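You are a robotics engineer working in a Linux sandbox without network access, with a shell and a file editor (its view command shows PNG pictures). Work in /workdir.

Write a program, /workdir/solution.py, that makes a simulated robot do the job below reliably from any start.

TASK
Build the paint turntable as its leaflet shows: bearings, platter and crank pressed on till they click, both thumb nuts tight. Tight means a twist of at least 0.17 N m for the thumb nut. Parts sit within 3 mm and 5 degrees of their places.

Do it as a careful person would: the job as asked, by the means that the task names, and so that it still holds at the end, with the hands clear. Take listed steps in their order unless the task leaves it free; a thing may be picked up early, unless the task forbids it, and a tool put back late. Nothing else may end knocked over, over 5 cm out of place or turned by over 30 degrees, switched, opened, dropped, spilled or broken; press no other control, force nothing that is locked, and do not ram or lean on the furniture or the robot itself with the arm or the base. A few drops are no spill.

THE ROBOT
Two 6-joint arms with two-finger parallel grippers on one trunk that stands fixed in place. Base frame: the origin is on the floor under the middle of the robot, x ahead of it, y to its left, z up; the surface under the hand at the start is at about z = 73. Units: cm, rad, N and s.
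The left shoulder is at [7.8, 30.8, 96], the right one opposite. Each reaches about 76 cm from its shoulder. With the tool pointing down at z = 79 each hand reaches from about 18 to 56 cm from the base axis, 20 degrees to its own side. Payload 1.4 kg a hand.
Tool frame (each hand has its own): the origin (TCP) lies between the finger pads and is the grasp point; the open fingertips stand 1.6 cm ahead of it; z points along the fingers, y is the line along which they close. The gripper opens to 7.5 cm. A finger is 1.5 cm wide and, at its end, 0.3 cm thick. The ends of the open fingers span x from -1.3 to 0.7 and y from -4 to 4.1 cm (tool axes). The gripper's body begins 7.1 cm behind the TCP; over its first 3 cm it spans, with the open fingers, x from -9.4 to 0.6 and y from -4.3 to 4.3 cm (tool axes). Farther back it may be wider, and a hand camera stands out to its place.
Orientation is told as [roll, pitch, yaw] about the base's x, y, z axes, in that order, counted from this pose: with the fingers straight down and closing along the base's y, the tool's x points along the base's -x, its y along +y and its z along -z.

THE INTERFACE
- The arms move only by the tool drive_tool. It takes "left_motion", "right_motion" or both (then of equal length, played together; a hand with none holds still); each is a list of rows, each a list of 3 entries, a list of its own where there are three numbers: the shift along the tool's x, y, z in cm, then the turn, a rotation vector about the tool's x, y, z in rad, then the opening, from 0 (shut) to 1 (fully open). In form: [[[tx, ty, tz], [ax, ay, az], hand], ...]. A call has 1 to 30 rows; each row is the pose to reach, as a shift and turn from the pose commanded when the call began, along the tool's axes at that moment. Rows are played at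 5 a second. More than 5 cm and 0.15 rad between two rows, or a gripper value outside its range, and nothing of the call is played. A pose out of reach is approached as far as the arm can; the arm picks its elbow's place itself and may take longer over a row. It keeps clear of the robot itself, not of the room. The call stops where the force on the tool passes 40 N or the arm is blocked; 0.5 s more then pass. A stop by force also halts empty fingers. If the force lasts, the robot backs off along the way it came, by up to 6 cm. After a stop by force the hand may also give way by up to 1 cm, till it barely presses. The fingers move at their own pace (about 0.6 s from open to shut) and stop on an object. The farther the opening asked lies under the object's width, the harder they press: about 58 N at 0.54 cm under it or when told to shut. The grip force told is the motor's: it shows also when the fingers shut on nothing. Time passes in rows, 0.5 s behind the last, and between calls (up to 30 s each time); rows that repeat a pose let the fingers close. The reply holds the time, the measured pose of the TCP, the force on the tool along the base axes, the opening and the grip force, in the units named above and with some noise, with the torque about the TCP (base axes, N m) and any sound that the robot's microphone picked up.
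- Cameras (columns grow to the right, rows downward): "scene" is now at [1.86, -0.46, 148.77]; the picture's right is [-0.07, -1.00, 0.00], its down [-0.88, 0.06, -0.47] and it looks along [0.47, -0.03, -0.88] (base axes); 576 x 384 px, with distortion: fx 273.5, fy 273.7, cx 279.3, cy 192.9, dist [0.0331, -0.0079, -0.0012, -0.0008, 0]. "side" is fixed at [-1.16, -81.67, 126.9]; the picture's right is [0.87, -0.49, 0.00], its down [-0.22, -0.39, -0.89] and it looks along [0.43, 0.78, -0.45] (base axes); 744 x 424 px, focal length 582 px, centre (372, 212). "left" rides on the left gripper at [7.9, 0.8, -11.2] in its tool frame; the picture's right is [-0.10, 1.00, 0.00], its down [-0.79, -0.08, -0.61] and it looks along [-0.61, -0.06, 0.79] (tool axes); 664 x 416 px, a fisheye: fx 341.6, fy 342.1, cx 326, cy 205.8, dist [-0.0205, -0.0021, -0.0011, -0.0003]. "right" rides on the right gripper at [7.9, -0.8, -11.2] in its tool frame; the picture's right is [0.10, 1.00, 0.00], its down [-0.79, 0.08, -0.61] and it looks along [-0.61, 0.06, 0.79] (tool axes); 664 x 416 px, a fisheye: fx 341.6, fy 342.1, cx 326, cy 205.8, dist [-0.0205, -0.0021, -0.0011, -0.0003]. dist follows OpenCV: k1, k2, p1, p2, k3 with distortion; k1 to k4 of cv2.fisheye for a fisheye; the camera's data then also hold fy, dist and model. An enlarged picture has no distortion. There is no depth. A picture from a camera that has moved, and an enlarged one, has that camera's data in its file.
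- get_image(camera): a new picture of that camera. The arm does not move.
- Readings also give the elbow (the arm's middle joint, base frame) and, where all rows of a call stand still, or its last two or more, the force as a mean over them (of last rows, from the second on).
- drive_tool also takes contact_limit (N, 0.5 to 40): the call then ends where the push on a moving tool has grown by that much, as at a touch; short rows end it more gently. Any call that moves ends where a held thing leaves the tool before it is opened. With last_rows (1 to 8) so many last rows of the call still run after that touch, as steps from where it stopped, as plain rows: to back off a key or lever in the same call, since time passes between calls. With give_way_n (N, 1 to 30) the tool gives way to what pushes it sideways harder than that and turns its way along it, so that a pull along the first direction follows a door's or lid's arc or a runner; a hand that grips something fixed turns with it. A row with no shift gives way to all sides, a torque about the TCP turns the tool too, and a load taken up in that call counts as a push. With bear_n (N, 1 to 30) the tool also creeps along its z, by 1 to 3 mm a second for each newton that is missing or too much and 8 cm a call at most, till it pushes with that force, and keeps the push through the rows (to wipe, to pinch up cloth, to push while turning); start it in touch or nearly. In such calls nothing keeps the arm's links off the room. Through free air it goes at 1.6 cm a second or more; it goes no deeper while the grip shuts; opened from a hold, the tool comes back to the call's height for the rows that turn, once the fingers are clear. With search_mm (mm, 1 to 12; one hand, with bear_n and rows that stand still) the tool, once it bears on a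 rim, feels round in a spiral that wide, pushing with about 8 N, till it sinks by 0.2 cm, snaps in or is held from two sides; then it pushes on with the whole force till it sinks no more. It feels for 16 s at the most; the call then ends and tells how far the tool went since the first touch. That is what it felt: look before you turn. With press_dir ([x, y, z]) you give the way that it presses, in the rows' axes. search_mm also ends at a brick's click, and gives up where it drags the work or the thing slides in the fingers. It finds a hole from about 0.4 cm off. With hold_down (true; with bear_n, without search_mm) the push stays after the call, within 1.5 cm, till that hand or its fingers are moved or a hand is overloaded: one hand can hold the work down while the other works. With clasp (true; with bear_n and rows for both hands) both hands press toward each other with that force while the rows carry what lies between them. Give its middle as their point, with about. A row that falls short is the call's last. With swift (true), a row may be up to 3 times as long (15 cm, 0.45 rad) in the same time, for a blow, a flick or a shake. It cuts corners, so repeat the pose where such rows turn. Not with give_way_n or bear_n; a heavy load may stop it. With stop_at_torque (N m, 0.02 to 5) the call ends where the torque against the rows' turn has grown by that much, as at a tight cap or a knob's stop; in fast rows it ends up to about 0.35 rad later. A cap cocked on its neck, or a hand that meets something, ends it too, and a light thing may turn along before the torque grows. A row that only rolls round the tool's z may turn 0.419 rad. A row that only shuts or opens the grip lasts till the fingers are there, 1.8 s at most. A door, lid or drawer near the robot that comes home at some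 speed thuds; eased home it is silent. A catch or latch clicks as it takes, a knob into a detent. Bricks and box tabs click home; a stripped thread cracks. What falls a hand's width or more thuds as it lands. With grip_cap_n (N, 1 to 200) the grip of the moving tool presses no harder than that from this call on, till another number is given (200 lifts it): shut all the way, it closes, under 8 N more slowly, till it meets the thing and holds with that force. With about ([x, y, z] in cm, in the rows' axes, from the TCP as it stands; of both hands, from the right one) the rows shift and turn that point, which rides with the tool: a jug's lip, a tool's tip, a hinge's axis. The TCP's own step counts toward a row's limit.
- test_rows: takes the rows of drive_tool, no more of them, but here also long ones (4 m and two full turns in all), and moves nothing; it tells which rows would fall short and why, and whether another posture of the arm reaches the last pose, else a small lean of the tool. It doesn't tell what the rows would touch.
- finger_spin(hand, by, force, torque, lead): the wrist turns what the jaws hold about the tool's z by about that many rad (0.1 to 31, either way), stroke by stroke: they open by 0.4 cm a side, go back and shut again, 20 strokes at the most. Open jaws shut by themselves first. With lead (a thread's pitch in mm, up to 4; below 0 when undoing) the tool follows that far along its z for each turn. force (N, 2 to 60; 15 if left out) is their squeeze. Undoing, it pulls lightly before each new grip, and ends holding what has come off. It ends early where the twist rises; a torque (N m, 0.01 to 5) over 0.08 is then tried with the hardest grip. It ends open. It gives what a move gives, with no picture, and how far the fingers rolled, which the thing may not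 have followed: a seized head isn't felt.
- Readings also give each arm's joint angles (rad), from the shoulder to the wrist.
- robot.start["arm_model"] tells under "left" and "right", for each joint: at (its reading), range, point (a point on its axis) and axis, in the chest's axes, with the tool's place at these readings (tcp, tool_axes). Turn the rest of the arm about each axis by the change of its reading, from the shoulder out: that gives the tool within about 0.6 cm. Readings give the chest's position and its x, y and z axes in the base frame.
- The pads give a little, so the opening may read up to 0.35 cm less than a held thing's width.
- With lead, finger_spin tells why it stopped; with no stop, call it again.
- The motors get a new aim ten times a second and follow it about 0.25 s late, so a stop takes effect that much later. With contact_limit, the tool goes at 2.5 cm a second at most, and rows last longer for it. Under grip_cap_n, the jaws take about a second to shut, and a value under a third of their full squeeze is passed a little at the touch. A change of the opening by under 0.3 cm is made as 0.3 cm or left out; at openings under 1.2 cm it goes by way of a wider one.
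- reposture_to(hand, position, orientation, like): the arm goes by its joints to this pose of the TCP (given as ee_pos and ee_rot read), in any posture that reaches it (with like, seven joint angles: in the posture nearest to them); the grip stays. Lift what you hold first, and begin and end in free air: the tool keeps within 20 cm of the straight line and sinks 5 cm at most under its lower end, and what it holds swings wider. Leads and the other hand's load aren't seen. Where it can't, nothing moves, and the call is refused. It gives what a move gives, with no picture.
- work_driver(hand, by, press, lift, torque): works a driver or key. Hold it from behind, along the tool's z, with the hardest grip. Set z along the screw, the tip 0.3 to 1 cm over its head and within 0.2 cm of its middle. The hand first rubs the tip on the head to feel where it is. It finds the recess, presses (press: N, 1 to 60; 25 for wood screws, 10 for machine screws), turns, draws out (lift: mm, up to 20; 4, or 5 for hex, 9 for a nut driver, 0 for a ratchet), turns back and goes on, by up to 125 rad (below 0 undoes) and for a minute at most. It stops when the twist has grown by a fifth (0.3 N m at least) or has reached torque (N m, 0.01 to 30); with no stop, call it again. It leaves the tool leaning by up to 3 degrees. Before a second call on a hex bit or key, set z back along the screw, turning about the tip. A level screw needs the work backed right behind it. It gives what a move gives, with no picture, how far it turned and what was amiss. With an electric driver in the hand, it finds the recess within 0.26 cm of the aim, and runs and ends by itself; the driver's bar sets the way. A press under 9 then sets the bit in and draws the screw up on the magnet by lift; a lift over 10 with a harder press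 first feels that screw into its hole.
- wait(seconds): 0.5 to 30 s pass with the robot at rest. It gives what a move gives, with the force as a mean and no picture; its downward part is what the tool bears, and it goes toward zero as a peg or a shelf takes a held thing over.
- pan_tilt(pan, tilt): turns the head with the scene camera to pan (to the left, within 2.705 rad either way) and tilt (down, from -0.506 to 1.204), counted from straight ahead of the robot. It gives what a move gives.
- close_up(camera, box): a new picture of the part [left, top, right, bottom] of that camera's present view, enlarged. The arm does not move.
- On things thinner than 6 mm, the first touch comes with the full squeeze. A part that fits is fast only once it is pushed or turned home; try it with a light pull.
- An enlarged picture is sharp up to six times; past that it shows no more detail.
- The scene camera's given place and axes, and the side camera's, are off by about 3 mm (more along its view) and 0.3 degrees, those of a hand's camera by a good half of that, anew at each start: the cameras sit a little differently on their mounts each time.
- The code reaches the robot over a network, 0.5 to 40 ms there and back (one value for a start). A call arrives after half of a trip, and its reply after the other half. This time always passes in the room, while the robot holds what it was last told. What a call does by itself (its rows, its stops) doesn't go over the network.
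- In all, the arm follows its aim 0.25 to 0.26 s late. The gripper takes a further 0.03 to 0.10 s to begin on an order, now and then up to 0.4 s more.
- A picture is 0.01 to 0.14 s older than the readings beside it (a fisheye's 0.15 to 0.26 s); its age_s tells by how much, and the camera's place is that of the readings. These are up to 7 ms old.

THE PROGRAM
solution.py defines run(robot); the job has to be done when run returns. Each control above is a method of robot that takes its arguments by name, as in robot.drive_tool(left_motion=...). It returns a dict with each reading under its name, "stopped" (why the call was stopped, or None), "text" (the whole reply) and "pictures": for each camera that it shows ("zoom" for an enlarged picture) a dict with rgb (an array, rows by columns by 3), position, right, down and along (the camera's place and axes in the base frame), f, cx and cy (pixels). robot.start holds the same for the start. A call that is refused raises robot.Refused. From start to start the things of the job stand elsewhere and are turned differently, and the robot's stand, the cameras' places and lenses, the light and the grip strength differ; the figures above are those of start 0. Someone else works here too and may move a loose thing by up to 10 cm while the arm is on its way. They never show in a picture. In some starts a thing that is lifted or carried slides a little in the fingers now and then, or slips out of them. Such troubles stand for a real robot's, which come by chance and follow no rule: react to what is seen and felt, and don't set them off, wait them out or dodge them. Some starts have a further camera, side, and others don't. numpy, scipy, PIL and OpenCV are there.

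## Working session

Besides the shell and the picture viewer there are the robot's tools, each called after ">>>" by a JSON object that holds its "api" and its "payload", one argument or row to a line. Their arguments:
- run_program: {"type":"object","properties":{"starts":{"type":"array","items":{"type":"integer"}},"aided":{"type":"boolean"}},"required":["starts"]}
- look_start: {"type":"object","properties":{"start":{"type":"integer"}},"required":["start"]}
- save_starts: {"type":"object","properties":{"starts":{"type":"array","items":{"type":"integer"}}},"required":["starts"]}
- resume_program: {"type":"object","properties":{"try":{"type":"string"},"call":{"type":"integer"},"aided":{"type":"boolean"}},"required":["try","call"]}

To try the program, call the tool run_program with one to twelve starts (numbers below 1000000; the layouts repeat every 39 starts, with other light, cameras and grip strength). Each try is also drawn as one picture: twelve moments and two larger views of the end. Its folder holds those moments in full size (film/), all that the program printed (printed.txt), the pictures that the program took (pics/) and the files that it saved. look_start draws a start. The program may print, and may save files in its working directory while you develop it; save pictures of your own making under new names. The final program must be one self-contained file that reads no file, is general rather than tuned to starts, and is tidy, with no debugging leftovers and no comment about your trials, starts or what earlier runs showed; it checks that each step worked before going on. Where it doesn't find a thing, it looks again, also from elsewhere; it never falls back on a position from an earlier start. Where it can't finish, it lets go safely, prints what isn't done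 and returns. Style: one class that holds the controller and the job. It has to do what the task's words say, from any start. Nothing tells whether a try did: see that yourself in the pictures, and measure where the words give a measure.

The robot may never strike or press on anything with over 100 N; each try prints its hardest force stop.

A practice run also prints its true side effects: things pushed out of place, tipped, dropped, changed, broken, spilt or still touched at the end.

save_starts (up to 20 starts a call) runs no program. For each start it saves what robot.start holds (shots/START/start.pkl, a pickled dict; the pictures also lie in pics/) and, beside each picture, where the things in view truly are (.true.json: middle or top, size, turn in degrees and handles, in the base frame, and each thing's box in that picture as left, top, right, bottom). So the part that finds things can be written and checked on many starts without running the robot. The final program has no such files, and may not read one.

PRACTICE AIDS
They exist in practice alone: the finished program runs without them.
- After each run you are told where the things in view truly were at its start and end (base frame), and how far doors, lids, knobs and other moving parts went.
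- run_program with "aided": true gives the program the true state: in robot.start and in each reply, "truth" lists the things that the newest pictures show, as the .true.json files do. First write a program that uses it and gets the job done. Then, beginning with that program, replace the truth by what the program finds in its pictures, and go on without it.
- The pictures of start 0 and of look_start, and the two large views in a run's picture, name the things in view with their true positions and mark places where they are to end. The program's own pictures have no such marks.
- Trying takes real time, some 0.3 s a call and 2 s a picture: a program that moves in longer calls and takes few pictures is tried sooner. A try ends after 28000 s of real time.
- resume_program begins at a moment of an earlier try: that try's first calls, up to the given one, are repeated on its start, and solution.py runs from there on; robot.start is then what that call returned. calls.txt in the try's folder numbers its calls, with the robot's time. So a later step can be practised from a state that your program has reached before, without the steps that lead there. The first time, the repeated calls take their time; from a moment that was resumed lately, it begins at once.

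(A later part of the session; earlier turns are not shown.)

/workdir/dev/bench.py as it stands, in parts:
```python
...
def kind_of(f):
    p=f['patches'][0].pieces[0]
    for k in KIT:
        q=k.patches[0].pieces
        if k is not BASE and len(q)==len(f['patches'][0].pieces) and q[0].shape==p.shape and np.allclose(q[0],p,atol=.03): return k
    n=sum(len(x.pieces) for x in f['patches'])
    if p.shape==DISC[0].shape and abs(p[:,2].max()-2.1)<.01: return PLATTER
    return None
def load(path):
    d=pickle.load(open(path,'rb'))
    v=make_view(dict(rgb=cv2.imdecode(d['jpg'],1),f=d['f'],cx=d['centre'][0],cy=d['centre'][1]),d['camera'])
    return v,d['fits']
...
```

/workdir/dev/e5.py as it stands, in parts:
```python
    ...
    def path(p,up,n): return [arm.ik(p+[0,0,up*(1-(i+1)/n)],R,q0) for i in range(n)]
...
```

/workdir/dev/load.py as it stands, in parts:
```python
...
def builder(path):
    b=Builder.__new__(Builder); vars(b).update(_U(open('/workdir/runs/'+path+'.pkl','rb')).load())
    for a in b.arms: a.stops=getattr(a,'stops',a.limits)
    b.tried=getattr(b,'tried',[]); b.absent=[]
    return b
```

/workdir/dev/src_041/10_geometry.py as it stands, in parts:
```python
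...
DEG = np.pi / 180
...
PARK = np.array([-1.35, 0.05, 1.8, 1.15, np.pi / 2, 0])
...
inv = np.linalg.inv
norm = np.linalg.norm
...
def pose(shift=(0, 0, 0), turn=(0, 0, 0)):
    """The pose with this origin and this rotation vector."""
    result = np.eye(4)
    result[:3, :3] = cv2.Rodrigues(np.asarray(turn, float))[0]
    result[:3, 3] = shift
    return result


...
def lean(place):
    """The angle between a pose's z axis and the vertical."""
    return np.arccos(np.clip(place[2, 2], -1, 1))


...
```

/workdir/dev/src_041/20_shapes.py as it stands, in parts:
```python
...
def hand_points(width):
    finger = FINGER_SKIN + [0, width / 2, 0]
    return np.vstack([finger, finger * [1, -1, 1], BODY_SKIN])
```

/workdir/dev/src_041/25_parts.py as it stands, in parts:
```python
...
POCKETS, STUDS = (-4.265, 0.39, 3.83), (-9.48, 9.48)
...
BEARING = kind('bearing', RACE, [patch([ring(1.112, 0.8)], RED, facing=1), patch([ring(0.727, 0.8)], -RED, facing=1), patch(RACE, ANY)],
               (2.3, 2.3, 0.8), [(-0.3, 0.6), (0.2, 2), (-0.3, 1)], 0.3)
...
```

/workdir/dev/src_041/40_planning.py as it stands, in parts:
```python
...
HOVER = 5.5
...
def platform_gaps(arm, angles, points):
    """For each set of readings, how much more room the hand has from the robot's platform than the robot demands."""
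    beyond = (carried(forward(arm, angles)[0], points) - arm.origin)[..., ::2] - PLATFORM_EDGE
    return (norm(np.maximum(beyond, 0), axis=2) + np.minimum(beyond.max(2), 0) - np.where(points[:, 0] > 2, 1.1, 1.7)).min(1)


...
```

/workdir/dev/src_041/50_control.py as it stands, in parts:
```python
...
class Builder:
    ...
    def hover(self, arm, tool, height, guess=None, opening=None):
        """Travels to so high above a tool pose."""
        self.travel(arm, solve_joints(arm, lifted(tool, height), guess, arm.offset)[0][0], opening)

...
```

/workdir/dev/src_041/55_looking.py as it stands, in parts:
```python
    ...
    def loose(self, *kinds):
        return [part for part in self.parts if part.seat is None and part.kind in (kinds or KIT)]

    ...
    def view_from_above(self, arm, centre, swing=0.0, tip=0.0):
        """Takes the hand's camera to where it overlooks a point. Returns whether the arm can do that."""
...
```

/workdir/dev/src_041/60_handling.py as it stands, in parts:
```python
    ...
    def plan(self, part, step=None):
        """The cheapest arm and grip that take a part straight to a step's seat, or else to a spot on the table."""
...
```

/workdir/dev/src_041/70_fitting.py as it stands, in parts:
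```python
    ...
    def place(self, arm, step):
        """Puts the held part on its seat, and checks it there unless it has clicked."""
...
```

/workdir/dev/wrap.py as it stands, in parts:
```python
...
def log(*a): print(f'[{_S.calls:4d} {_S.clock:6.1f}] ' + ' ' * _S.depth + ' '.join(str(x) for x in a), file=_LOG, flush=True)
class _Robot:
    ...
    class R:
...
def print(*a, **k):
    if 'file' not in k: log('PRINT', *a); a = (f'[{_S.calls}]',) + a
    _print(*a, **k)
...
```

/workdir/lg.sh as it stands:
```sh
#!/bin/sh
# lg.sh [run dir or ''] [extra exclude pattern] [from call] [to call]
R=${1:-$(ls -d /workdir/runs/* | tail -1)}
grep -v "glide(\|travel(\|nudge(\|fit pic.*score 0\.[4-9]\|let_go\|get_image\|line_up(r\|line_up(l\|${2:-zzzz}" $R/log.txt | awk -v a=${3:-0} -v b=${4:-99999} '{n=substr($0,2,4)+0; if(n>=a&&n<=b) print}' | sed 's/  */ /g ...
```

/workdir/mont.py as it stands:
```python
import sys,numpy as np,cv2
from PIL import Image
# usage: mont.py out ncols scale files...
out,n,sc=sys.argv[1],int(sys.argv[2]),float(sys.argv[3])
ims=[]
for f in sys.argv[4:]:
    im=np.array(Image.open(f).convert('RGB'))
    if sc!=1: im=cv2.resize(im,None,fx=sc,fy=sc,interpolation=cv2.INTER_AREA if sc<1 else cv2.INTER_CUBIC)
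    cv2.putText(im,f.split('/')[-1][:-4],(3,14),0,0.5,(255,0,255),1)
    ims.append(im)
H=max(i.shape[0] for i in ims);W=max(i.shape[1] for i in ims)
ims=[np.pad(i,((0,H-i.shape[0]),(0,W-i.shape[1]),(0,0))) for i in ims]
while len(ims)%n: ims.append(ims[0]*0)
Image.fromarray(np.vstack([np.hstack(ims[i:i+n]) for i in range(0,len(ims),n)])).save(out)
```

```bash
cd /workdir && sed -n 19,24p runs/041_start33/calls.txt | cut -c1-600; ls runs/041_start33 | head -30
```

```text
19 32.6 s wait
20 32.6 s close_up
21 35.2 s drive_tool
22 36.5 s drive_tool
23 37.6 s wait
24 38.3 s reposture_to
calls.txt
film
film.png
log.txt
pics
printed.txt
solution.py
v012.jpg
v012.pkl
v014.jpg
v014.pkl
v017.jpg
v017.pkl
v020.jpg
v020.pkl
v042.jpg
v042.pkl
v044.jpg
v044.pkl
v047.jpg
v047.pkl
v050.jpg
v050.pkl
v073.jpg
v073.pkl
v075.jpg
v075.pkl
v078.jpg
v078.pkl
v081.jpg
```

```bash
cd /workdir && cat > dev/t42.py <<'E'
exec(open('/workdir/dev/load.py').read())
class Stop(Exception): pass
def spy(b):
    def play(arm,aims,opening=None,squeeze=200):
        aims=np.array(aims); pts=hand_points(max(arm.width,opening or 0))
        print('  rows',len(aims),'gap',platform_gaps(arm,aims,pts))
        arm.read=b._goal.copy(); arm.aim=aims[-1]
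    b.play=play
    f=b.follow
    def follow(arm,path,*a,**k):
        b._goal=path[-1]; print('  path gap',platform_gaps(arm,path[::3],hand_points(arm.width))); f(arm,path,*a,**k)
    b.follow=follow
b=builder('041_start45/ck0135'); spy(b); R,L=b.arms; st=b.steps[2]
p=b.loose(BEARING)[0]; pl=b.plan(p,st); print(pl.arm.name,pl.cost); b.hover(pl.arm,pl.tool,HOVER,opening=4.4); b.tried=[pl]
R.read=np.array([42.86,1.35,146.56,26.37,84.71,-42.59])*DEG; R.aim=R.read.copy(); R.width=4.4
p.place=pose((21.92,-17.05,73.13)); pl=b.plan(p,st); print(pl.arm.name,pl.cost); b.hover(pl.arm,pl.tool,HOVER,opening=4.4); b.tried.append(pl)
R.read=PARK.copy(); p.place=pose((22.17,-17.39,73)); pl=b.plan(p,st); print(pl.arm.name,pl.cost); b.hover(pl.arm,pl.tool,HOVER,opening=4.4)
print('33'); b.base.place=pose((39.73,-23.19,74.6)); L.offset*=0; L.origin*=0
L.read=np.array([57.76,47.41,73.9,28.89,90.12,-1.69])*DEG; L.aim=L.read.copy(); L.width=7.5
b.view_from_above(L,b.base.place[:3,3],0.8,0.15)
E
python dev/t42.py
```

```text
right 4.543928765168026
  path gap [9.2  7.69 5.94 4.48 3.37 2.59 2.05 1.74 1.67 1.4  0.32]
  rows 16 gap [ 8.71  7.63  6.36  5.17  4.18  3.37  2.74  2.25  1.88  1.63  1.5   1.53  1.03  0.2  -0.17 -0.17]
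right 4.396892718311383
  path gap [-0.04 -0.74 -1.08 -0.93 -0.27  0.83  0.21 -0.37 -0.55 -0.25  0.43]
  rows 26 gap [-0.48 -0.79 -1.06 -1.26 -1.37 -1.4  -1.34 -1.19 -0.94 -0.61 -0.2   0.3   0.57  0.13 -0.23 -0.51 -0.87 -1.13 -1.21 -1.2  -1.11 -0.94 -0.7  -0.42 -0.29 -0.29]
left 7.246905869653334
  path gap [ 4.48  3.11  8.36 12.49 14.64 17.04 17.79 16.87 14.28  8.89 -0.66]
  rows 30 gap [ 4.05  3.44  2.91  4.29  7.15 10.47 12.   12.5  13.33 14.37 15.5  16.63 17.35 17.81 18.12 18.19 18.03 17.71 17.21 16.52 15.66 14.63 13.43 12.05  9.45  6.7   3.81  0.74
 -0.84 -0.84]
33
  path gap [ 8.37  6.96  5.6   4.29  3.07  1.94  0.9  -0.05 -0.9  -1.65 -2.31]
  rows 10 gap [ 7.55  5.77  4.08  2.52  1.1  -0.16 -1.25 -2.17 -2.58 -2.58]
```

```bash
cd /workdir && f(){ awk -v a=$2 -v b=$3 '{n=substr($0,2,4)+0; if(n>=a&&n<=b) print}' runs/$1/log.txt | sed 's/  */ /g' | cut -c1-200; }; f 041_start25 448 560 | grep -v "travel(\|carry_to\|line_up("
```

```text
[ 448 520.4] glide(right, [37.87 0.16 82.85], 10.00) tcp [38.08 0.22 82.93] w 2.48 F [-0.9, -0.1, -3.8] err(mm) [2.08 0.63 0.74] deg [-0.21 -0.41 0.03]
[ 448 520.4] CHECKPOINT 448
[ 448 520.4] carry_out(sleeve)
[ 448 520.4] fetch(sleeve)
[ 448 520.4] pick(left sleeve c6.8 w1.6 o3.4 tilt40 at [58.87 11.37 73. ] lean 0)
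[ 452 532.0] fit pic452 score 0.65 n 255 d(mm) [-4.51 -3.09 -0.61] (deg) [-0.32 0.02 -2.5 ] at [58.42 11.06 72.94] lean 0.3
[ 453 534.2] glide(left, [57.86 11.4 76.87], 5) tcp [57.91 11.37 76.93] w 3.37 F [1.3, -0.2, 2.1] err(mm) [ 0.58 -0.34 0.66] deg [ 0.08 -0.03 -0.36]
[ 455 535.3] fit pic455 score 0.68 n 255 d(mm) [-0.39 -0.77 -0.88] (deg) [0.01 0.04 3.64] at [58.38 10.98 72.85] lean 0.4
[ 456 536.9] glide(left, [57.81 11.33 75.18], 5) tcp [57.92 11.49 75.16] w 3.37 F [1.0, -0.5, 2.4] err(mm) [ 1.1 1.62 -0.19] deg [-0.06 0.09 -0.21]
[ 456 536.9] close_in(left, [58.38 10.99 74.23], 0.50)
[ 458 539.0] nudge(left, [0.1 0. 1.15], [58.38 10.99 74.23]) w 3.37 F [0.1, -0.4, 0.2] pulses 2 d(mm) [ 0.54 -0.55 0.24] brk [1.44 1.19 0.9 ]
[ 458 539.0] =close_in w 3.37 F [0.1, -0.4, 0.2] d(mm) [ 0.54 -0.55 0.24]
[ 460 542.1] glide(left, [57.92 11.27 80.73], 10.00) tcp [58.03 11.25 80.46] w 1.46 F [-2.8, 0.2, -2.8] err(mm) [ 1.16 -0.22 -2.67] deg [-0.1 -0.4 0. ]
[ 462 543.2] fit pic462 score 0.57 n 170 d(mm) [ 2.39 -1.1 -0.23] (deg) [ 0.52 -0.55 -0.38] at [58.69 10.82 78.06] lean 0.8
[ 462 543.2] place(left, sleeve)
[ 462 543.2] enter(left, sleeve)
[ 465 547.3] fit pic465 score 0.76 n 117 d(mm) [ 0.11 -0.23 -0.19] (deg) [-0.12 0.19 -0.04] at [ 41.21 -18.67 80.58] lean 0.6
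[ 465 547.3] fit pic465 score 0.54 n 183 d(mm) [2.46 1.5 1.63] (deg) [-0.16 0.03 0.49] at [39.87 -9.32 74.76] lean 0.2
[ 465 547.3] fit pic465 score 0.39 n 194 d(mm) [ 0.3 -0.62 0.11] (deg) [ 0.1 0.12 25.49] at [ 40.67 -13.13 74.27] lean 0.3
[ 465 547.3] fit pic465 score 0.49 n 52 d(mm) [-0.2 -0.08 -0.05] (deg) [ 0.11 -0.12 -0.05] at [39.94 -9.73 74.26] lean 0.2
[ 465 547.3] fit pic465 score 0.45 n 369 d(mm) [ 0.22 -0.62 0.63] (deg) [-0.29 0.46 0.53] at [39.81 -9.36 74.83] lean 0.7
[ 465 547.3] observe(left, True) w 1.46 F [-6.0, 9.1, -0.3] part [ 9.35 -0.62 5.83] lean 1.1 hd 79.1
[ 466 549.4] glide(left, [ 41.18 -18.33 81.32], 4) tcp [ 41.32 -18.14 81.4 ] w 1.46 F [-7.9, 10.4, 0.9] err(mm) [1.43 1.88 0.8 ] deg [-0.2 -0.06 -0.02]
[ 474 557.2] nudge(left, [0.93 0.02 2.38], [ 41.82 -18.66 78.54], None, 9) w 1.46 F [-3.1, 2.4, -0.3] pulses 8 d(mm) [ 2.42 -2.99 6.57] brk [1.54 1.14 0.9 ]
[ 476 558.2] fit pic476 score 0.77 n 117 d(mm) [-0.03 -0.01 0. ] (deg) [-0.05 0.04 -0.01] at [ 42.06 -18.96 79.21] lean 0.8
[ 476 558.2] fit pic476 score 0.50 n 190 d(mm) [-0.83 1.23 0.53] (deg) [ 0.11 -0.11 0.03] at [39.92 -9.25 74.88] lean 0.5
[ 476 558.2] fit pic476 score 0.37 n 225 d(mm) [ 0.43 -0.93 -0.33] (deg) [ 0.26 -0.46 25.6 ] at [ 40.8 -13.04 74.32] lean 0.9
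[ 476 558.2] fit pic476 score 0.53 n 42 d(mm) [-0.19 -0.02 -0.04] (deg) [ 0.01 0.01 -0.68] at [39.98 -9.65 74.37] lean 0.5
[ 476 558.2] fit pic476 score 0.43 n 382 d(mm) [ 0.7 0.73 -0.2 ] (deg) [-0.02 0.22 0.01] at [40. -9.31 74.86] lean 0.7
[ 476 558.2] observe(left, False) w 1.46 F [-0.2, -0.8, 0.2] part [ 9.82 -0.03 4.46] lean 1.2 hd 78.8
[ 484 566.4] nudge(left, [0.93 0.01 2.38], [ 42.01 -18.61 78.56], None, 9) w 1.46 F [-3.7, 5.2, -1.1] pulses 8 d(mm) [ 1.32 -1.37 6.71] brk [1.4 1.19 0.9 ]
[ 486 567.4] fit pic486 score 0.77 n 117 d(mm) [-0.02 -0.02 -0. ] (deg) [-0.07 0.07 -0. ] at [ 42.15 -18.75 79.24] lean 0.6
[ 486 567.4] fit pic486 score 0.53 n 193 d(mm) [-0.41 -0.3 0.18] (deg) [ 0.04 -0.16 -0.05] at [39.96 -9.27 74.88] lean 0.5
[ 486 567.4] fit pic486 score 0.35 n 227 d(mm) [-0.05 -0.93 -0.32] (deg) [ 0.18 -0.39 -0.04] at [ 40.84 -13.06 74.31] lean 0.9
[ 486 567.4] fit pic486 score 0.48 n 51 d(mm) [-0.15 0.01 0.01] (deg) [-0.01 -0.08 -0.72] at [40.03 -9.66 74.37] lean 0.5
[ 486 567.4] fit pic486 score 0.41 n 409 d(mm) [ 0.6 0.43 -0.41] (deg) [-0.07 -0.01 0.08] at [40.02 -9.32 74.83] lean 0.6
[ 486 567.4] observe(left, False) w 1.46 F [-3.6, 4.8, 0.3] part [9.63 0.09 4.48] lean 0.6 hd 79.0
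[ 487 569.9] lower(left, 0.78, 1.00) tcp [ 41.37 -18.18 81.05] w 1.46 F [-2.4, 2.7, 3.2] part [9.46 0.02 3.85] lean 0.5 hd 79.0
[ 488 571.3] glide(left, [ 41.33 -18.21 80.24], 3) tcp [ 41.26 -18.24 81.02] w 1.46 F [0.5, -0.5, 6.1] err(mm) [-0.71 -0.35 7.74] deg [ 0.13 0.25 -0.11]
[ 488 571.3] sink(left, sleeve, 3.05) w 1.46 F [0.5, -0.5, 6.1] part [ 9.49 -0.1 3.82] lean 0.3 hd 79.0
[ 490 572.3] fit pic490 score 0.74 n 117 d(mm) [-0.06 0.02 0.01] (deg) [-0.04 0.09 -0. ] at [ 41.93 -18.64 78.58] lean 0.9
[ 490 572.3] fit pic490 score 0.54 n 169 d(mm) [-0.59 -1.5 -0.37] (deg) [ 0.15 -0.03 -0.19] at [39.86 -9.3 74.8 ] lean 0.5
[ 490 572.3] fit pic490 score 0.34 n 223 d(mm) [-0.21 -0.85 -0.14] (deg) [ 0.06 -0.04 -0.05] at [ 40.71 -13.09 74.26] lean 0.5
[ 490 572.3] fit pic490 score 0.45 n 61 d(mm) [-0.09 -0.1 0. ] (deg) [ 0.09 -0.17 0.18] at [39.94 -9.69 74.3 ] lean 0.6
[ 490 572.3] fit pic490 score 0.40 n 385 d(mm) [ 0.4 -0.01 -0.12] (deg) [-0.06 0.05 0.22] at [39.87 -9.33 74.79] lean 0.5
[ 490 572.3] observe(left) w 1.46 F [-0.2, -0.8, 5.9] part [9.51 0.05 3.86] lean 0.5 hd 79.0
[ 495 586.7] wiggle(left) tcp [ 41.25 -18.23 80.95] w 1.46 F [-0.9, -0.4, 7.1]
[ 496 588.4] glide(left, [ 41.18 -18.23 80.19], 3) tcp [ 41.25 -18.25 80.94] w 1.46 F [-1.0, -1.8, 7.0] err(mm) [ 0.7 -0.25 7.48] deg [-0.54 -0.3 0.52]
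[ 496 588.4] sink(left, sleeve, 3.05) w 1.46 F [-1.0, -1.8, 7.0] part [9.5 0.09 3.8 ] lean 0.8 hd 78.9
[ 498 589.5] fit pic498 score 0.72 n 117 d(mm) [-0.05 -0.01 -0. ] (deg) [-0. 0.21 0. ] at [ 41.96 -18.63 78.51] lean 0.9
[ 498 589.5] fit pic498 score 0.55 n 167 d(mm) [-0.4 0.39 -0.06] (deg) [-0.1 -0.12 -0.04] at [39.9 -9.29 74.78] lean 0.5
[ 498 589.5] fit pic498 score 0.35 n 222 d(mm) [-0.02 -1.06 -0.31] (deg) [ 0.2 -0.49 0.11] at [ 40.79 -13.08 74.23] lean 0.9
[ 498 589.5] fit pic498 score 0.49 n 60 d(mm) [ 0.01 -0.25 -0.08] (deg) [ 0.14 -0.06 0. ] at [39.99 -9.68 74.27] lean 0.6
[ 498 589.5] fit pic498 score 0.42 n 385 d(mm) [ 0.33 -0.12 -0.03] (deg) [-0.13 0.07 0.23] at [39.89 -9.32 74.78] lean 0.6
[ 498 589.5] observe(left) w 1.46 F [-2.1, 0.1, 7.3] part [9.51 0.01 3.8 ] lean 0.9 hd 78.8
[ 499 592.6] glide(left, [ 41.25 -18.25 82.14], 4) tcp [ 41.35 -18.31 81.93] w 1.46 F [-1.1, 1.0, -3.6] err(mm) [ 1.07 -0.6 -2.07] deg [-0.19 0.27 0.15]
[ 501 593.6] fit pic501 score 0.74 n 116 d(mm) [ 0.01 -0.03 -0.01] (deg) [ 0.08 0.33 -0.05] at [ 42.07 -18.68 79.53] lean 1.3
[ 501 593.6] fit pic501 score 0.56 n 192 d(mm) [0.31 1.43 2.92] (deg) [-0.14 -0.04 -0.49] at [40.04 -9.32 74.89] lean 0.1
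[ 501 593.6] fit pic501 score 0.36 n 225 d(mm) [-0.13 -0.81 -0.05] (deg) [ 0.28 -0.52 0.32] at [ 40.89 -13.12 74.39] lean 0.6
[ 501 593.6] fit pic501 score 0.50 n 55 d(mm) [-0.12 -0.17 0. ] (deg) [ 0.06 -0.14 18.2 ] at [40.12 -9.72 74.39] lean 0.1
[ 501 593.6] fit pic501 score 0.42 n 411 d(mm) [ 0.4 -0.22 0.23] (deg) [-0.21 0.31 0.39] at [40.02 -9.37 74.91] lean 0.4
[ 501 593.6] observe(left, True) w 1.46 F [-0.8, 0.9, -2.5] part [9.51 0. 4.66] lean 1.1 hd 78.9
[ 502 595.7] glide(left, [ 41.39 -18.32 81.44], 4) tcp [ 41.6 -18.29 81.29] w 1.46 F [5.5, -9.5, -0.9] err(mm) [ 2.11 0.23 -1.49] deg [-0.11 -0.07 -0.26]
[ 507 600.6] nudge(left, [0.94 0. 2.38], [ 42.05 -18.64 78.67], None, 9) w 1.46 F [-1.2, 0.7, -0.1] pulses 5 d(mm) [-0.13 0.02 0.02] brk [1.95 1.59 0.9 ]
[ 509 601.7] fit pic509 score 0.73 n 116 d(mm) [-0.1 0.05 0.04] (deg) [ 0.04 0.06 -0.01] at [ 42.04 -18.64 78.68] lean 1.3
[ 509 601.7] fit pic509 score 0.49 n 170 d(mm) [-0.89 -0.48 -0.43] (deg) [-0.01 -0.04 -0.14] at [39.96 -9.29 74.87] lean 0.4
[ 509 601.7] fit pic509 score 0.33 n 226 d(mm) [-0.14 -0.94 -0.23] (deg) [ 0.05 -0.03 -0.52] at [ 40.83 -13.08 74.33] lean 0.5
[ 509 601.7] fit pic509 score 0.46 n 59 d(mm) [-0.06 -0.18 -0.06] (deg) [ 0.1 -0.15 -0.18] at [40.05 -9.68 74.36] lean 0.5
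[ 509 601.7] fit pic509 score 0.39 n 385 d(mm) [ 0.38 0.09 -0.12] (deg) [-0.09 0.06 0.16] at [39.97 -9.32 74.86] lean 0.5
[ 509 601.7] observe(left, False) w 1.46 F [-0.7, -0.2, 0.5] part [9.52 0.02 3.87] lean 0.7 hd 78.6
[ 510 603.4] glide(left, [ 41.37 -18.28 81.38], 4) tcp [ 41.24 -18.3 81.18] w 1.46 F [6.1, -10.1, 0.5] err(mm) [-1.24 -0.21 -1.96] deg [ 0.23 0.26 -0.07]
[ 518 611.4] nudge(left, [0.94 0. 2.37], [ 42.01 -18.6 78.61], None, 9) w 1.46 F [-1.9, 3.1, -0.2] pulses 8 d(mm) [0.47 0.13 1.65] brk [1.46 0.98 0.9 ]
[ 520 612.4] fit pic520 score 0.72 n 116 d(mm) [-0.01 -0. -0. ] (deg) [ 0.05 0.09 -0. ] at [ 42.07 -18.59 78.77] lean 1.3
[ 520 612.4] fit pic520 score 0.51 n 172 d(mm) [-0.64 -0.19 0.16] (deg) [ 0.15 0.02 -0.14] at [39.94 -9.27 74.88] lean 0.4
[ 520 612.4] fit pic520 score 0.34 n 223 d(mm) [-0.15 -1.05 -0.3 ] (deg) [ 0.13 -0.12 -0.1 ] at [ 40.83 -13.07 74.33] lean 0.6
[ 520 612.4] fit pic520 score 0.47 n 58 d(mm) [-0.19 -0.08 -0. ] (deg) [ 0. -0.15 -0.1 ] at [40.02 -9.67 74.37] lean 0.5
[ 520 612.4] fit pic520 score 0.39 n 392 d(mm) [ 0.42 0.07 -0.19] (deg) [0.02 0.08 0.2 ] at [39.96 -9.31 74.86] lean 0.5
[ 520 612.4] observe(left, False) w 1.46 F [-3.4, 4.7, 0.0] part [9.49 0.07 3.98] lean 0.9 hd 78.5
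[ 521 614.7] lower(left, 0.28, 1.00) tcp [ 41.38 -18.19 80.96] w 1.46 F [-8.8, 11.3, 3.9] part [9.48 0.05 3.74] lean 1.2 hd 78.4
[ 522 617.2] glide(left, [ 41.28 -18.18 80.26], 3) tcp [ 41.24 -18.25 81.06] w 1.46 F [3.9, -8.5, 3.8] err(mm) [-0.4 -0.67 8.02] deg [0.22 0.33 0.16]
[ 522 617.2] sink(left, sleeve, 3.05) w 1.46 F [3.9, -8.5, 3.8] part [ 9.53 -0.07 3.85] lean 0.3 hd 78.2
[ 524 618.3] fit pic524 score 0.73 n 116 d(mm) [-0. -0. 0.] (deg) [ 0.04 0.1 -0. ] at [ 41.93 -18.65 78.63] lean 0.9
[ 524 618.3] fit pic524 score 0.58 n 168 d(mm) [ 0.48 -1.16 0.17] (deg) [-0.01 -0.09 -0.26] at [39.85 -9.38 74.88] lean 0.4
[ 524 618.3] fit pic524 score 0.34 n 224 d(mm) [-0.12 -0.78 -0.11] (deg) [ 0.09 0.04 -0.01] at [ 40.71 -13.17 74.34] lean 0.5
[ 524 618.3] fit pic524 score 0.45 n 60 d(mm) [-0.02 -0.08 -0.02] (deg) [ 0.06 -0.09 -0.11] at [39.94 -9.76 74.37] lean 0.5
[ 524 618.3] fit pic524 score 0.43 n 389 d(mm) [ 0.21 -0.14 0.03] (deg) [-0.11 0.05 0.18] at [39.84 -9.4 74.88] lean 0.5
[ 524 618.3] observe(left) w 1.46 F [4.6, -7.6, 2.6] part [9.46 0.06 3.81] lean 0.4 hd 78.2
[ 529 633.0] wiggle(left) tcp [ 41.19 -18.73 81.22] w 1.46 F [3.2, -5.8, 0.3]
[ 530 635.1] glide(left, [ 41.17 -18.26 80.28], 3) tcp [ 41.35 -18.63 81.02] w 1.46 F [-2.3, 1.7, 4.8] err(mm) [ 1.87 -3.66 7.42] deg [ 0.2 -1.11 -0.18]
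[ 530 635.1] sink(left, sleeve, 3.05) w 1.46 F [-2.3, 1.7, 4.8] part [9.91 0.13 3.81] lean 1.1 hd 78.0
[ 532 636.1] fit pic532 score 0.74 n 116 d(mm) [-0.07 0.04 0.05] (deg) [-0.01 0.15 -0. ] at [ 42.09 -19.08 78.63] lean 0.6
[ 532 636.1] fit pic532 score 0.54 n 178 d(mm) [-1.49 0.6 -0.97] (deg) [-0.03 0.1 -0.02] at [39.87 -9.24 74.78] lean 0.6
[ 532 636.1] fit pic532 score 0.34 n 221 d(mm) [ 0.01 -1.13 -0.36] (deg) [ 0.12 -0.36 0.08] at [ 40.78 -13.03 74.22] lean 0.9
[ 532 636.1] fit pic532 score 0.51 n 40 d(mm) [-0.03 -0.23 -0.02] (deg) [ 0.02 -0.08 17.89] at [39.97 -9.63 74.28] lean 0.7
[ 532 636.1] fit pic532 score 0.43 n 367 d(mm) [ 0.64 0.68 -0.26] (deg) [-0.1 0.11 -0.02] at [39.95 -9.29 74.76] lean 0.8
[ 532 636.1] observe(left) w 1.46 F [-3.2, 1.1, 5.3] part [9.98 0. 3.98] lean 1.3 hd 78.0
[ 533 639.2] glide(left, [ 41.36 -18.63 82.22], 4) tcp [ 41.44 -18.63 81.8 ] w 1.46 F [-2.5, 2.0, -4.1] err(mm) [ 0.76 0.02 -4.26] deg [-0.12 0.39 0.1 ]
[ 535 640.3] fit pic535 score 0.75 n 116 d(mm) [-0. -0.01 0.01] (deg) [ 0.05 0.13 -0.03] at [ 42.16 -19.05 79.42] lean 0.3
[ 535 640.3] fit pic535 score 0.51 n 193 d(mm) [0.56 0.94 2.8 ] (deg) [-0.2 -0.15 -0.42] at [40.05 -9.33 74.88] lean 0.2
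[ 535 640.3] fit pic535 score 0.38 n 200 d(mm) [-0.14 -0.76 -0. ] (deg) [ 0.28 -0.49 0.47] at [ 40.89 -13.12 74.39] lean 0.4
[ 535 640.3] fit pic535 score 0.43 n 365 d(mm) [0.68 0.46 0.19] (deg) [-0.15 0.47 0.18] at [40.11 -9.38 74.9 ] lean 0.5
[ 535 640.3] observe(left, True) w 1.46 F [-2.0, 1.2, -3.7] part [ 9.86 -0.02 4.58] lean 0.5 hd 78.2
[ 536 642.7] glide(left, [ 41.44 -18.34 81.4 ], 4) tcp [ 41.45 -18.58 81.75] w 1.46 F [1.5, -4.5, 1.6] err(mm) [ 0.13 -2.48 3.49] deg [ 0.15 -0.46 -0.08]
[ 537 643.8] nudge(left, [0.95 0. 2.36], [ 42.09 -18.67 78.65], None, 9) w 1.46 F [-1.0, 1.7, -0.3] pulses 1 d(mm) [ 0.99 -1.82 7.03] brk [1.49 1.02 0.9 ]
[ 539 644.8] fit pic539 score 0.74 n 117 d(mm) [ 0.01 -0. -0.02] (deg) [ 0. 0.06 -0. ] at [ 42.19 -18.87 79.35] lean 0.4
[ 539 644.8] fit pic539 score 0.54 n 193 d(mm) [-1.13 -1.32 -0.23] (deg) [ 0.07 -0.11 -0.05] at [39.96 -9.3 74.88] lean 0.3
[ 539 644.8] fit pic539 score 0.36 n 200 d(mm) [-0.21 -0.78 -0.16] (deg) [ 0.23 -0.34 0.03] at [ 40.81 -13.1 74.35] lean 0.7
[ 539 644.8] fit pic539 score 0.49 n 48 d(mm) [-0.33 0.12 -0.05] (deg) [ 0.04 -0.09 0.54] at [40.01 -9.7 74.37] lean 0.4
[ 539 644.8] fit pic539 score 0.43 n 368 d(mm) [ 0.69 0.37 -0.24] (deg) [-0.07 0.16 0.19] at [40.01 -9.36 74.85] lean 0.5
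[ 539 644.8] observe(left, False) w 1.46 F [-1.6, 3.4, -0.5] part [9.72 0.13 4.56] lean 0.3 hd 78.5
[ 540 646.7] glide(left, [ 41.35 -18.32 81.34], 4) tcp [ 41.36 -18.27 81.32] w 1.46 F [4.5, -8.9, -0.9] err(mm) [ 0.1 0.46 -0.26] deg [-0.04 -0.11 0.21]
[ 548 654.6] nudge(left, [0.95 0. 2.36], [ 42.01 -18.65 78.59], None, 9) w 1.46 F [-2.1, 2.8, -0.2] pulses 8 d(mm) [ 0.56 -0.35 2.62] brk [1.66 0.99 0.9 ]
[ 550 655.6] fit pic550 score 0.75 n 116 d(mm) [-0.01 -0. 0.01] (deg) [ 0.03 -0.02 -0. ] at [ 42.07 -18.68 78.86] lean 0.7
[ 550 655.6] fit pic550 score 0.55 n 175 d(mm) [-0.82 -0.37 -0.06] (deg) [ 0.01 -0.18 -0.01] at [39.96 -9.29 74.85] lean 0.4
[ 550 655.6] fit pic550 score 0.35 n 226 d(mm) [-0.16 -0.89 -0.14] (deg) [ 0.02 -0.11 -0.34] at [ 40.83 -13.08 74.32] lean 0.4
[ 550 655.6] fit pic550 score 0.52 n 55 d(mm) [-0.06 -0.28 -0.13] (deg) [ 0.09 -0.08 0.39] at [40.06 -9.68 74.33] lean 0.5
[ 550 655.6] fit pic550 score 0.42 n 393 d(mm) [ 0.31 -0.13 0.02] (deg) [-0.06 0.11 0.24] at [39.95 -9.32 74.85] lean 0.5
[ 550 655.6] observe(left, False) w 1.46 F [-3.1, 4.1, -0.4] part [9.58 0.05 4.07] lean 0.2 hd 78.0
[ 551 657.9] lower(left, 0.37, 1.00) tcp [ 41.34 -18.24 80.96] w 1.46 F [-6.6, 9.6, 3.1] part [9.53 0.04 3.76] lean 0.6 hd 78.1
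[ 552 660.3] glide(left, [ 41.28 -18.18 80.25], 3) tcp [ 41.33 -18.23 81.06] w 1.46 F [4.2, -8.2, 2.7] err(mm) [ 0.52 -0.54 8.13] deg [ 0.02 -0.09 0.06]
[ 552 660.3] sink(left, sleeve, 3.05) w 1.46 F [4.2, -8.2, 2.7] part [9.54 0.04 3.86] lean 0.1 hd 78.0
[ 554 661.3] fit pic554 score 0.74 n 118 d(mm) [-0.02 0.02 -0.01] (deg) [0.03 0.03 0. ] at [ 42.04 -18.65 78.66] lean 0.5
[ 554 661.3] fit pic554 score 0.56 n 169 d(mm) [-0.18 -0.13 0.34] (deg) [-0.05 -0.14 -0.16] at [39.93 -9.3 74.88] lean 0.5
[ 554 661.3] fit pic554 score 0.33 n 226 d(mm) [-0.13 -0.95 -0.23] (deg) [ 0.05 0.02 -0.25] at [ 40.81 -13.1 74.35] lean 0.5
[ 554 661.3] fit pic554 score 0.49 n 59 d(mm) [-0.01 -0.29 -0.09] (deg) [ 0.07 -0.15 -0.25] at [40.04 -9.7 74.37] lean 0.5
[ 554 661.3] fit pic554 score 0.43 n 388 d(mm) [ 0.27 -0.05 -0. ] (deg) [-0.04 0.1 0.17] at [39.93 -9.33 74.88] lean 0.5
[ 554 661.3] observe(left) w 1.46 F [4.0, -8.1, 2.7] part [9.54 0.04 3.82] lean 0.1 hd 78.0
[ 559 675.6] wiggle(left) tcp [ 41.38 -18.23 81.09] w 1.46 F [3.1, -3.4, 0.9]
[ 560 677.6] glide(left, [ 41.27 -18.18 80.29], 3) tcp [ 41.33 -18.22 80.99] w 1.46 F [-2.5, 2.9, 4.9] err(mm) [ 0.54 -0.36 6.95] deg [ 0.07 -0.18 -0.06]
[ 560 677.6] sink(left, sleeve, 3.05) w 1.46 F [-2.5, 2.9, 4.9] part [9.53 0.04 3.75] lean 0.2 hd 77.9
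```

```bash
cd /workdir && python mont.py pics/m.png 2 1.0 runs/041_start25/v490.jpg runs/041_start25/v554.jpg && ./lg.sh runs/041_start25 "fit pic\|lower\|sink\|carry_to\|  > " 560 722 | cut -c1-130
```

```text
[562 678.6] observe(left) w 1.46 F [-3.2, 2.8, 6.0] part [9.56 0.06 3.86] lean 0.3 hd 77.8
[565 682.5] observe(left, True) w 1.46 F [-1.4, 1.9, -3.0] part [9.41 -0. 4.42] lean 0.7 hd 78.1
[575 692.1] observe(left, False) w 1.46 F [-3.7, 3.3, -0.4] part [9.82 0.05 5.04] lean 0.8 hd 77.8
[582 699.2] observe(left, False) w 1.46 F [-4.5, 7.0, 0.5] part [9.65 0.11 4.6 ] lean 0.5 hd 77.7
[593 709.7] observe(left, False) w 1.46 F [-0.9, 2.4, 0.4] part [9.69 0.1 4.62] lean 0.6 hd 77.6
[602 718.2] observe(left, False) w 1.46 F [-4.1, 6.1, -0.1] part [9.66 0.08 4.46] lean 0.7 hd 77.3
[606 724.0] observe(left) w 1.46 F [4.4, -8.0, 2.7] part [9.57 0.07 3.86] lean 0.4 hd 76.9
[611 738.3] wiggle(left) tcp [40.86 -18.9 81.13] w 1.46 F [1.4, -5.4, 0.7]
[614 741.5] observe(left) w 1.46 F [0.0, -1.5, 3.3] part [10.2 0.21 3.98] lean 1.8 hd 75.9
[617 745.5] observe(left, True) w 1.46 F [-0.9, 2.1, -3.5] part [9.93 0.12 4.19] lean 0.8 hd 76.2
[622 750.2] observe(left, False) w 1.46 F [-2.9, 5.4, 0.1] part [9.57 0.13 3.98] lean 0.8 hd 76.1
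[630 757.4] observe(left, False) w 1.46 F [-1.8, 2.6, -1.3] part [9.53 0.01 3.89] lean 0.7 hd 75.7
[634 761.5] observe(left, False) w 1.46 F [-3.2, 2.0, 0.1] part [9.48 0.01 3.75] lean 0.7 hd 75.7
[637 764.2] observe(left, False) w 1.46 F [4.6, -9.8, 0.0] part [9.48 0.01 3.75] lean 0.3 hd 75.7
[642 769.0] observe(left, False) w 1.46 F [-4.2, 5.0, 0.3] part [9.44 -0.04 3.71] lean 0.4 hd 75.6
[648 775.4] observe(left, False) w 1.46 F [-0.9, -0.5, 0.6] part [9.55 0.07 4.06] lean 0.3 hd 75.6
[652 780.4] observe(left) w 1.46 F [2.0, -6.1, 5.1] part [9.46 0.04 3.76] lean 0.1 hd 75.6
[657 794.6] wiggle(left) tcp [41.28 -18.11 80.86] w 1.46 F [0.6, -2.1, 5.4]
[660 797.2] observe(left) w 1.46 F [-7.8, 11.4, 3.4] part [9.5 -0. 3.73] lean 0.2 hd 75.4
[661 799.9] !! enter Setback the sleeve does not go on
[661 799.9] PRINT Setback: the sleeve does not go on.
[661 799.9] free_hands()
[665 805.2] anchor(left) tcp [41.16 -17.91 82.59] w 1.46 F [0.0, 0.1, 1.1]
[665 805.2] put_down(left)
[665 805.2] plan_put_down(left, None) -> [34.56 -24.25 75.38] w 1.46 F [0.0, 0.1, 1.1]
[672 816.9] survey([-0.12,1.12])
[681 825.8] collect(ns, arr)
[681 825.8] =collect missing 
[681 825.8] =survey missing base [39.91 -9.32 74.6 ] -77.5
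[681 825.8] carry_out(sleeve)
[681 825.8] fetch(sleeve)
[681 825.8] pick(right sleeve c0.9 w1.6 o3.4 tilt0 at [35.3 -24.68 73. ] lean 0)
[689 840.7] close_in(right, [34.84 -24.75 74.16], 0.50)
[693 844.7] =close_in w 3.37 F [-1.1, 0.2, -0.1] d(mm) [0.14 0.3 -0.36]
[697 848.8] place(right, sleeve)
[697 848.8] enter(right, sleeve)
[700 851.8] observe(right, True) w 1.46 F [-8.7, -2.1, -0.4] part [9.78 0.59 6.34] lean 1.4 hd 90.9
[709 861.0] observe(right, False) w 1.46 F [0.4, -0.2, 0.3] part [9.42 0.14 4.06] lean 1.1 hd 90.8
[713 865.5] observe(right) w 1.46 F [0.6, 0.1, 3.4] part [9.53 -0.06 3.27] lean 0.4 hd 90.6
[714 868.0] leave(right, sleeve)
[719 872.7] inspect(right, sleeve) seat 0.00 base [39.59 -9.3 74.5 ] -78.9 w 2.45
[720 874.5] CHECKPOINT 720
[720 874.5] carry_out(cover)
[720 874.5] fetch(cover)
[720 874.5] pick(right cover c1.4 w3.2 o5.0 tilt0 at [31.67 -8.83 74.22] lean 0)
```

View /workdir/pics/m.png

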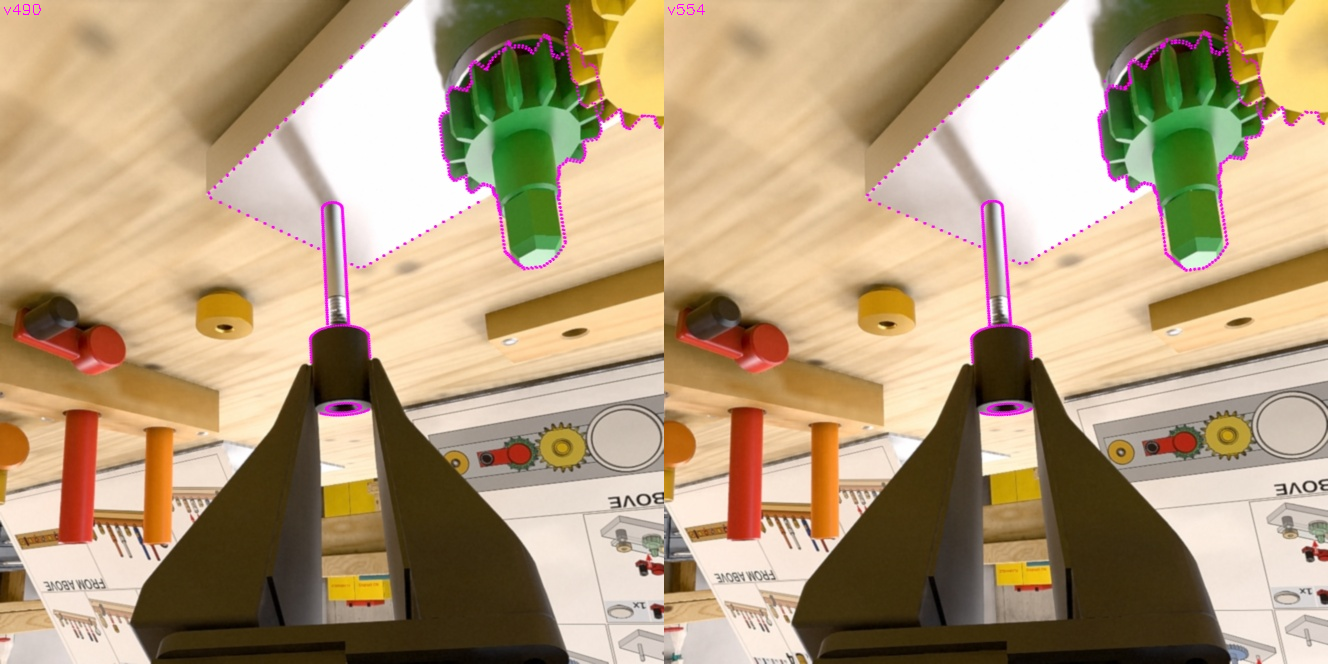

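```bash
cd /workdir && cat > dev/t43.py <<'E'
exec(open('/workdir/dev/bench.py').read())
import re
rows={}
for r in sorted(glob.glob('/workdir/runs/04[01]_*')):
    L=open(r+'/log.txt').read().split('\n'); last=None
    for l in L:
        m=re.match(r'\[\s*(\d+)\s+[\d.]+\]\s*(.*)',l)
        if not m: continue
        if m[2].startswith('observe'): last=int(m[1])
        k=re.match(r'leave\((\w+), (sleeve|thumb nut|blue gear|yellow gear|green gear|cover|platter|crank)\)',m[2])
        if k and last:
            d=pickle.load(open(f'{r}/v{last:03d}.pkl','rb')); F=d['fits']
            parts=[f for f in F[:2] if kind_of(f) and kind_of(f).name==k[2]]
            if not parts: continue
            part=max(parts,key=lambda f:f['score'])['place']; base=F[-1]['place']
            loc=inv(base)@part; x=min(list(STUDS)+list(POCKETS)+[0]*(k[2]=='cover'),key=lambda x:abs(x-loc[0,3]))
            ray=loc[:3,3]-(inv(base)@d['camera'])[:3,3]; ray/=norm(ray); h=ray[:2]/norm(ray[:2]); e=loc[:2,3]-[x,0]
            rows.setdefault(k[2],[]).append((np.degrees(np.arccos(-ray[2])),e@h,h[0]*e[1]-h[1]*e[0],loc[2,3],int(r.split('start')[1])))
for k,v in rows.items():
    v=np.array(v); print(k,len(v))
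    for lo,hi in ((0,38),(38,52),(52,90)):
        w=v[(v[:,0]>=lo)&(v[:,0]<hi)]
        if len(w): print('  ray',lo,hi,len(w),'along mm %.2f+-%.2f across %.2f+-%.2f z %.2f'%(np.median(w[:,1])*10,w[:,1].std()*10,np.median(w[:,2])*10,w[:,2].std()*10,np.median(w[:,3])))
v=np.array(rows['sleeve']); print(v[np.argsort(v[:,0])][-14:])
E
python dev/t43.py
```

```text
blue gear 23
  ray 0 38 15 along mm 0.09+-0.21 across -0.11+-0.20 z -0.42
  ray 38 52 3 along mm 0.08+-0.12 across -0.17+-0.27 z -0.47
  ray 52 90 5 along mm -0.07+-0.35 across -0.13+-0.15 z -0.42
yellow gear 23
  ray 0 38 13 along mm -0.11+-0.29 across -0.10+-0.22 z -0.44
  ray 38 52 5 along mm -0.20+-0.50 across -0.08+-0.10 z -0.47
  ray 52 90 5 along mm 0.23+-0.14 across -0.24+-0.25 z -0.51
green gear 23
  ray 0 38 19 along mm 0.17+-0.25 across -0.11+-0.30 z -0.45
  ray 38 52 2 along mm 0.19+-0.16 across -0.08+-0.29 z -0.46
  ray 52 90 2 along mm -4.04+-4.43 across -0.06+-0.56 z -0.43
sleeve 46
  ray 0 38 36 along mm -0.61+-0.51 across 0.05+-0.45 z 3.07
  ray 52 90 10 along mm -0.09+-2.14 across -0.19+-2.16 z 3.02
cover 22
  ray 0 38 17 along mm 8.74+-14.68 across -2.56+-18.99 z 3.74
  ray 38 52 5 along mm 37.72+-14.39 across -3.35+-2.65 z 3.55
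thumb nut 44
  ray 0 38 34 along mm 0.19+-0.42 across 0.04+-0.35 z 3.40
  ray 38 52 6 along mm -0.51+-0.17 across 0.03+-0.23 z 3.45
  ray 52 90 4 along mm -0.03+-0.44 across 0.14+-0.11 z 3.42
platter 22
  ray 0 38 14 along mm -0.06+-0.54 across -0.48+-0.54 z 3.28
  ray 38 52 7 along mm 0.08+-0.40 across 0.80+-0.49 z 3.22
  ray 52 90 1 along mm 0.05+-0.00 across -0.08+-0.00 z 3.28
crank 22
  ray 0 38 17 along mm -0.64+-0.89 across -0.51+-0.49 z 3.27
  ray 38 52 5 along mm 0.50+-0.47 across 0.01+-0.56 z 3.25
[[30.8  -0.04  0.03  2.88 18.  ]
 [30.86 -0.06 -0.02  3.24 47.  ]
 [31.07 -0.09 -0.06  3.12 76.  ]
 [37.54 -0.01 -0.04  2.91 25.  ]
 [52.54 -0.03 -0.02  2.91 27.  ]
 [54.17  0.67 -0.72  3.31 23.  ]
 [59.98 -0.1   0.02  2.9  45.  ]
 [60.22  0.02  0.06  3.25 32.  ]
 [65.98 -0.07 -0.06  3.02 50.  ]
 [67.98  0.01  0.01  3.2  70.  ]
 [68.54 -0.03 -0.03  3.09 24.  ]
 [68.65  0.02 -0.02  2.89 47.  ]
 [68.66 -0.1  -0.02  2.99 32.  ]
 [75.59  0.01 -0.    3.02 53.  ]]
```

```bash
cd /workdir && cat > dev/t44.py <<'E'
exec(open('/workdir/dev/bench.py').read())
import re
def meas(r,n,name):
    d=pickle.load(open(f'{r}/v{n:03d}.pkl','rb')); F=d['fits']
    parts=[f for f in F[:2] if kind_of(f) and kind_of(f).name==name]
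    part=max(parts,key=lambda f:f['score'])['place']; base=F[-1]['place']
    loc=inv(base)@part; x=min(list(STUDS),key=lambda x:abs(x-loc[0,3]))
    ray=loc[:3,3]-(inv(base)@d['camera'])[:3,3]; ray/=norm(ray); h=ray[:2]/norm(ray[:2]); e=loc[:2,3]-[x,0]
    return np.degrees(np.arccos(-ray[2])),10*e@h,10*(h[0]*e[1]-h[1]*e[0]),loc[2,3],lean(loc)/DEG
out=[]
for r in sorted(glob.glob('/workdir/runs/04[01]_*')+glob.glob('/workdir/runs/03[89]_*')):
    L=open(r+'/log.txt').read().split('\n'); st=0
    for l in L:
        m=re.match(r'\[\s*(\d+)\s+[\d.]+\]\s*(.*)',l)
        if not m: continue
        if re.match(r'line_up\(\w+, sleeve',m[2]): st=1
        if st==1 and m[2].startswith('observe'): pre=int(m[1])
        if st==1 and m[2].startswith('sink'): st=2
        if st==2 and m[2].startswith('observe'):
            st=0
            try: out.append((*meas(r,int(m[1]),'sleeve'),*meas(r,pre,'sleeve')[1:4],int(r.split('start')[1])))
            except Exception as e: pass
v=np.array(out); s=v[:,3]>3.5
print('ray along across z lean | pre along across z | start'); print(v[s]); print('entered',(~s).sum(),np.median(v[~s],0),v[~s].std(0))
E
python dev/t44.py
```

```text
ray along across z lean | pre along across z | start
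[[59.97 -0.08 -0.22  3.77  0.02  1.73 -0.54  4.42  1.  ]
 [51.45  0.26 -0.18  3.98  0.66  1.22 -0.15  4.2  21.  ]
 [14.12  0.42  0.01  3.58  0.18  1.58 -0.28  4.22 26.  ]
 [62.49  2.17  1.06  3.53  0.47  0.39 -0.98  4.24  5.  ]
 [29.03  1.06 -1.18  4.09  0.82  1.47 -1.71  4.28 37.  ]
 [29.38  1.62  0.95  4.12  0.19  2.38  1.22  4.22 13.  ]
 [53.27  1.19 -0.44  4.04  0.14  1.66 -0.82  4.3  23.  ]
 [67.55  1.03 -0.17  3.88  0.37  2.54 -0.1   4.31 53.  ]
 [29.52  1.01  1.15  4.11  0.26  1.16  1.33  4.19 55.  ]
 [66.96  0.55  0.18  3.86  0.48  1.68 -0.47  4.48 25.  ]
 [67.68  0.32  0.58  3.81  0.37  0.59  0.44  3.98 25.  ]
 [68.49  0.69 -0.08  3.82  0.12  1.09 -0.32  4.07 25.  ]
 [68.32  1.12 -0.15  3.86  0.4   1.84 -0.64  4.46 25.  ]
 [69.1   0.13  0.44  3.76  0.05  0.97  0.09  4.06 25.  ]
 [52.36  0.14  0.15  3.83  0.65  2.79  0.91  4.33 27.  ]
 [27.81 -0.47 -0.03  3.51  0.44  1.04 -1.89  4.48 30.  ]
 [31.3   1.35  0.68  4.09  0.34  1.57  0.71  4.11 30.  ]
 [31.19  0.99  0.53  4.11  0.32  1.61  0.82  4.22 30.  ]
 [22.08  3.27  0.56  4.1   0.51  2.04  0.32  4.34 50.  ]
 [67.41  0.02  0.17  3.77  0.4   1.77 -0.03  4.39 70.  ]]
entered 62 [29.86 -0.43  0.04  3.07  0.31  1.26  0.14  4.19 24.5 ] [15.38  0.59  0.44  0.23  0.22  0.99  0.95  0.15 19.36]
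```

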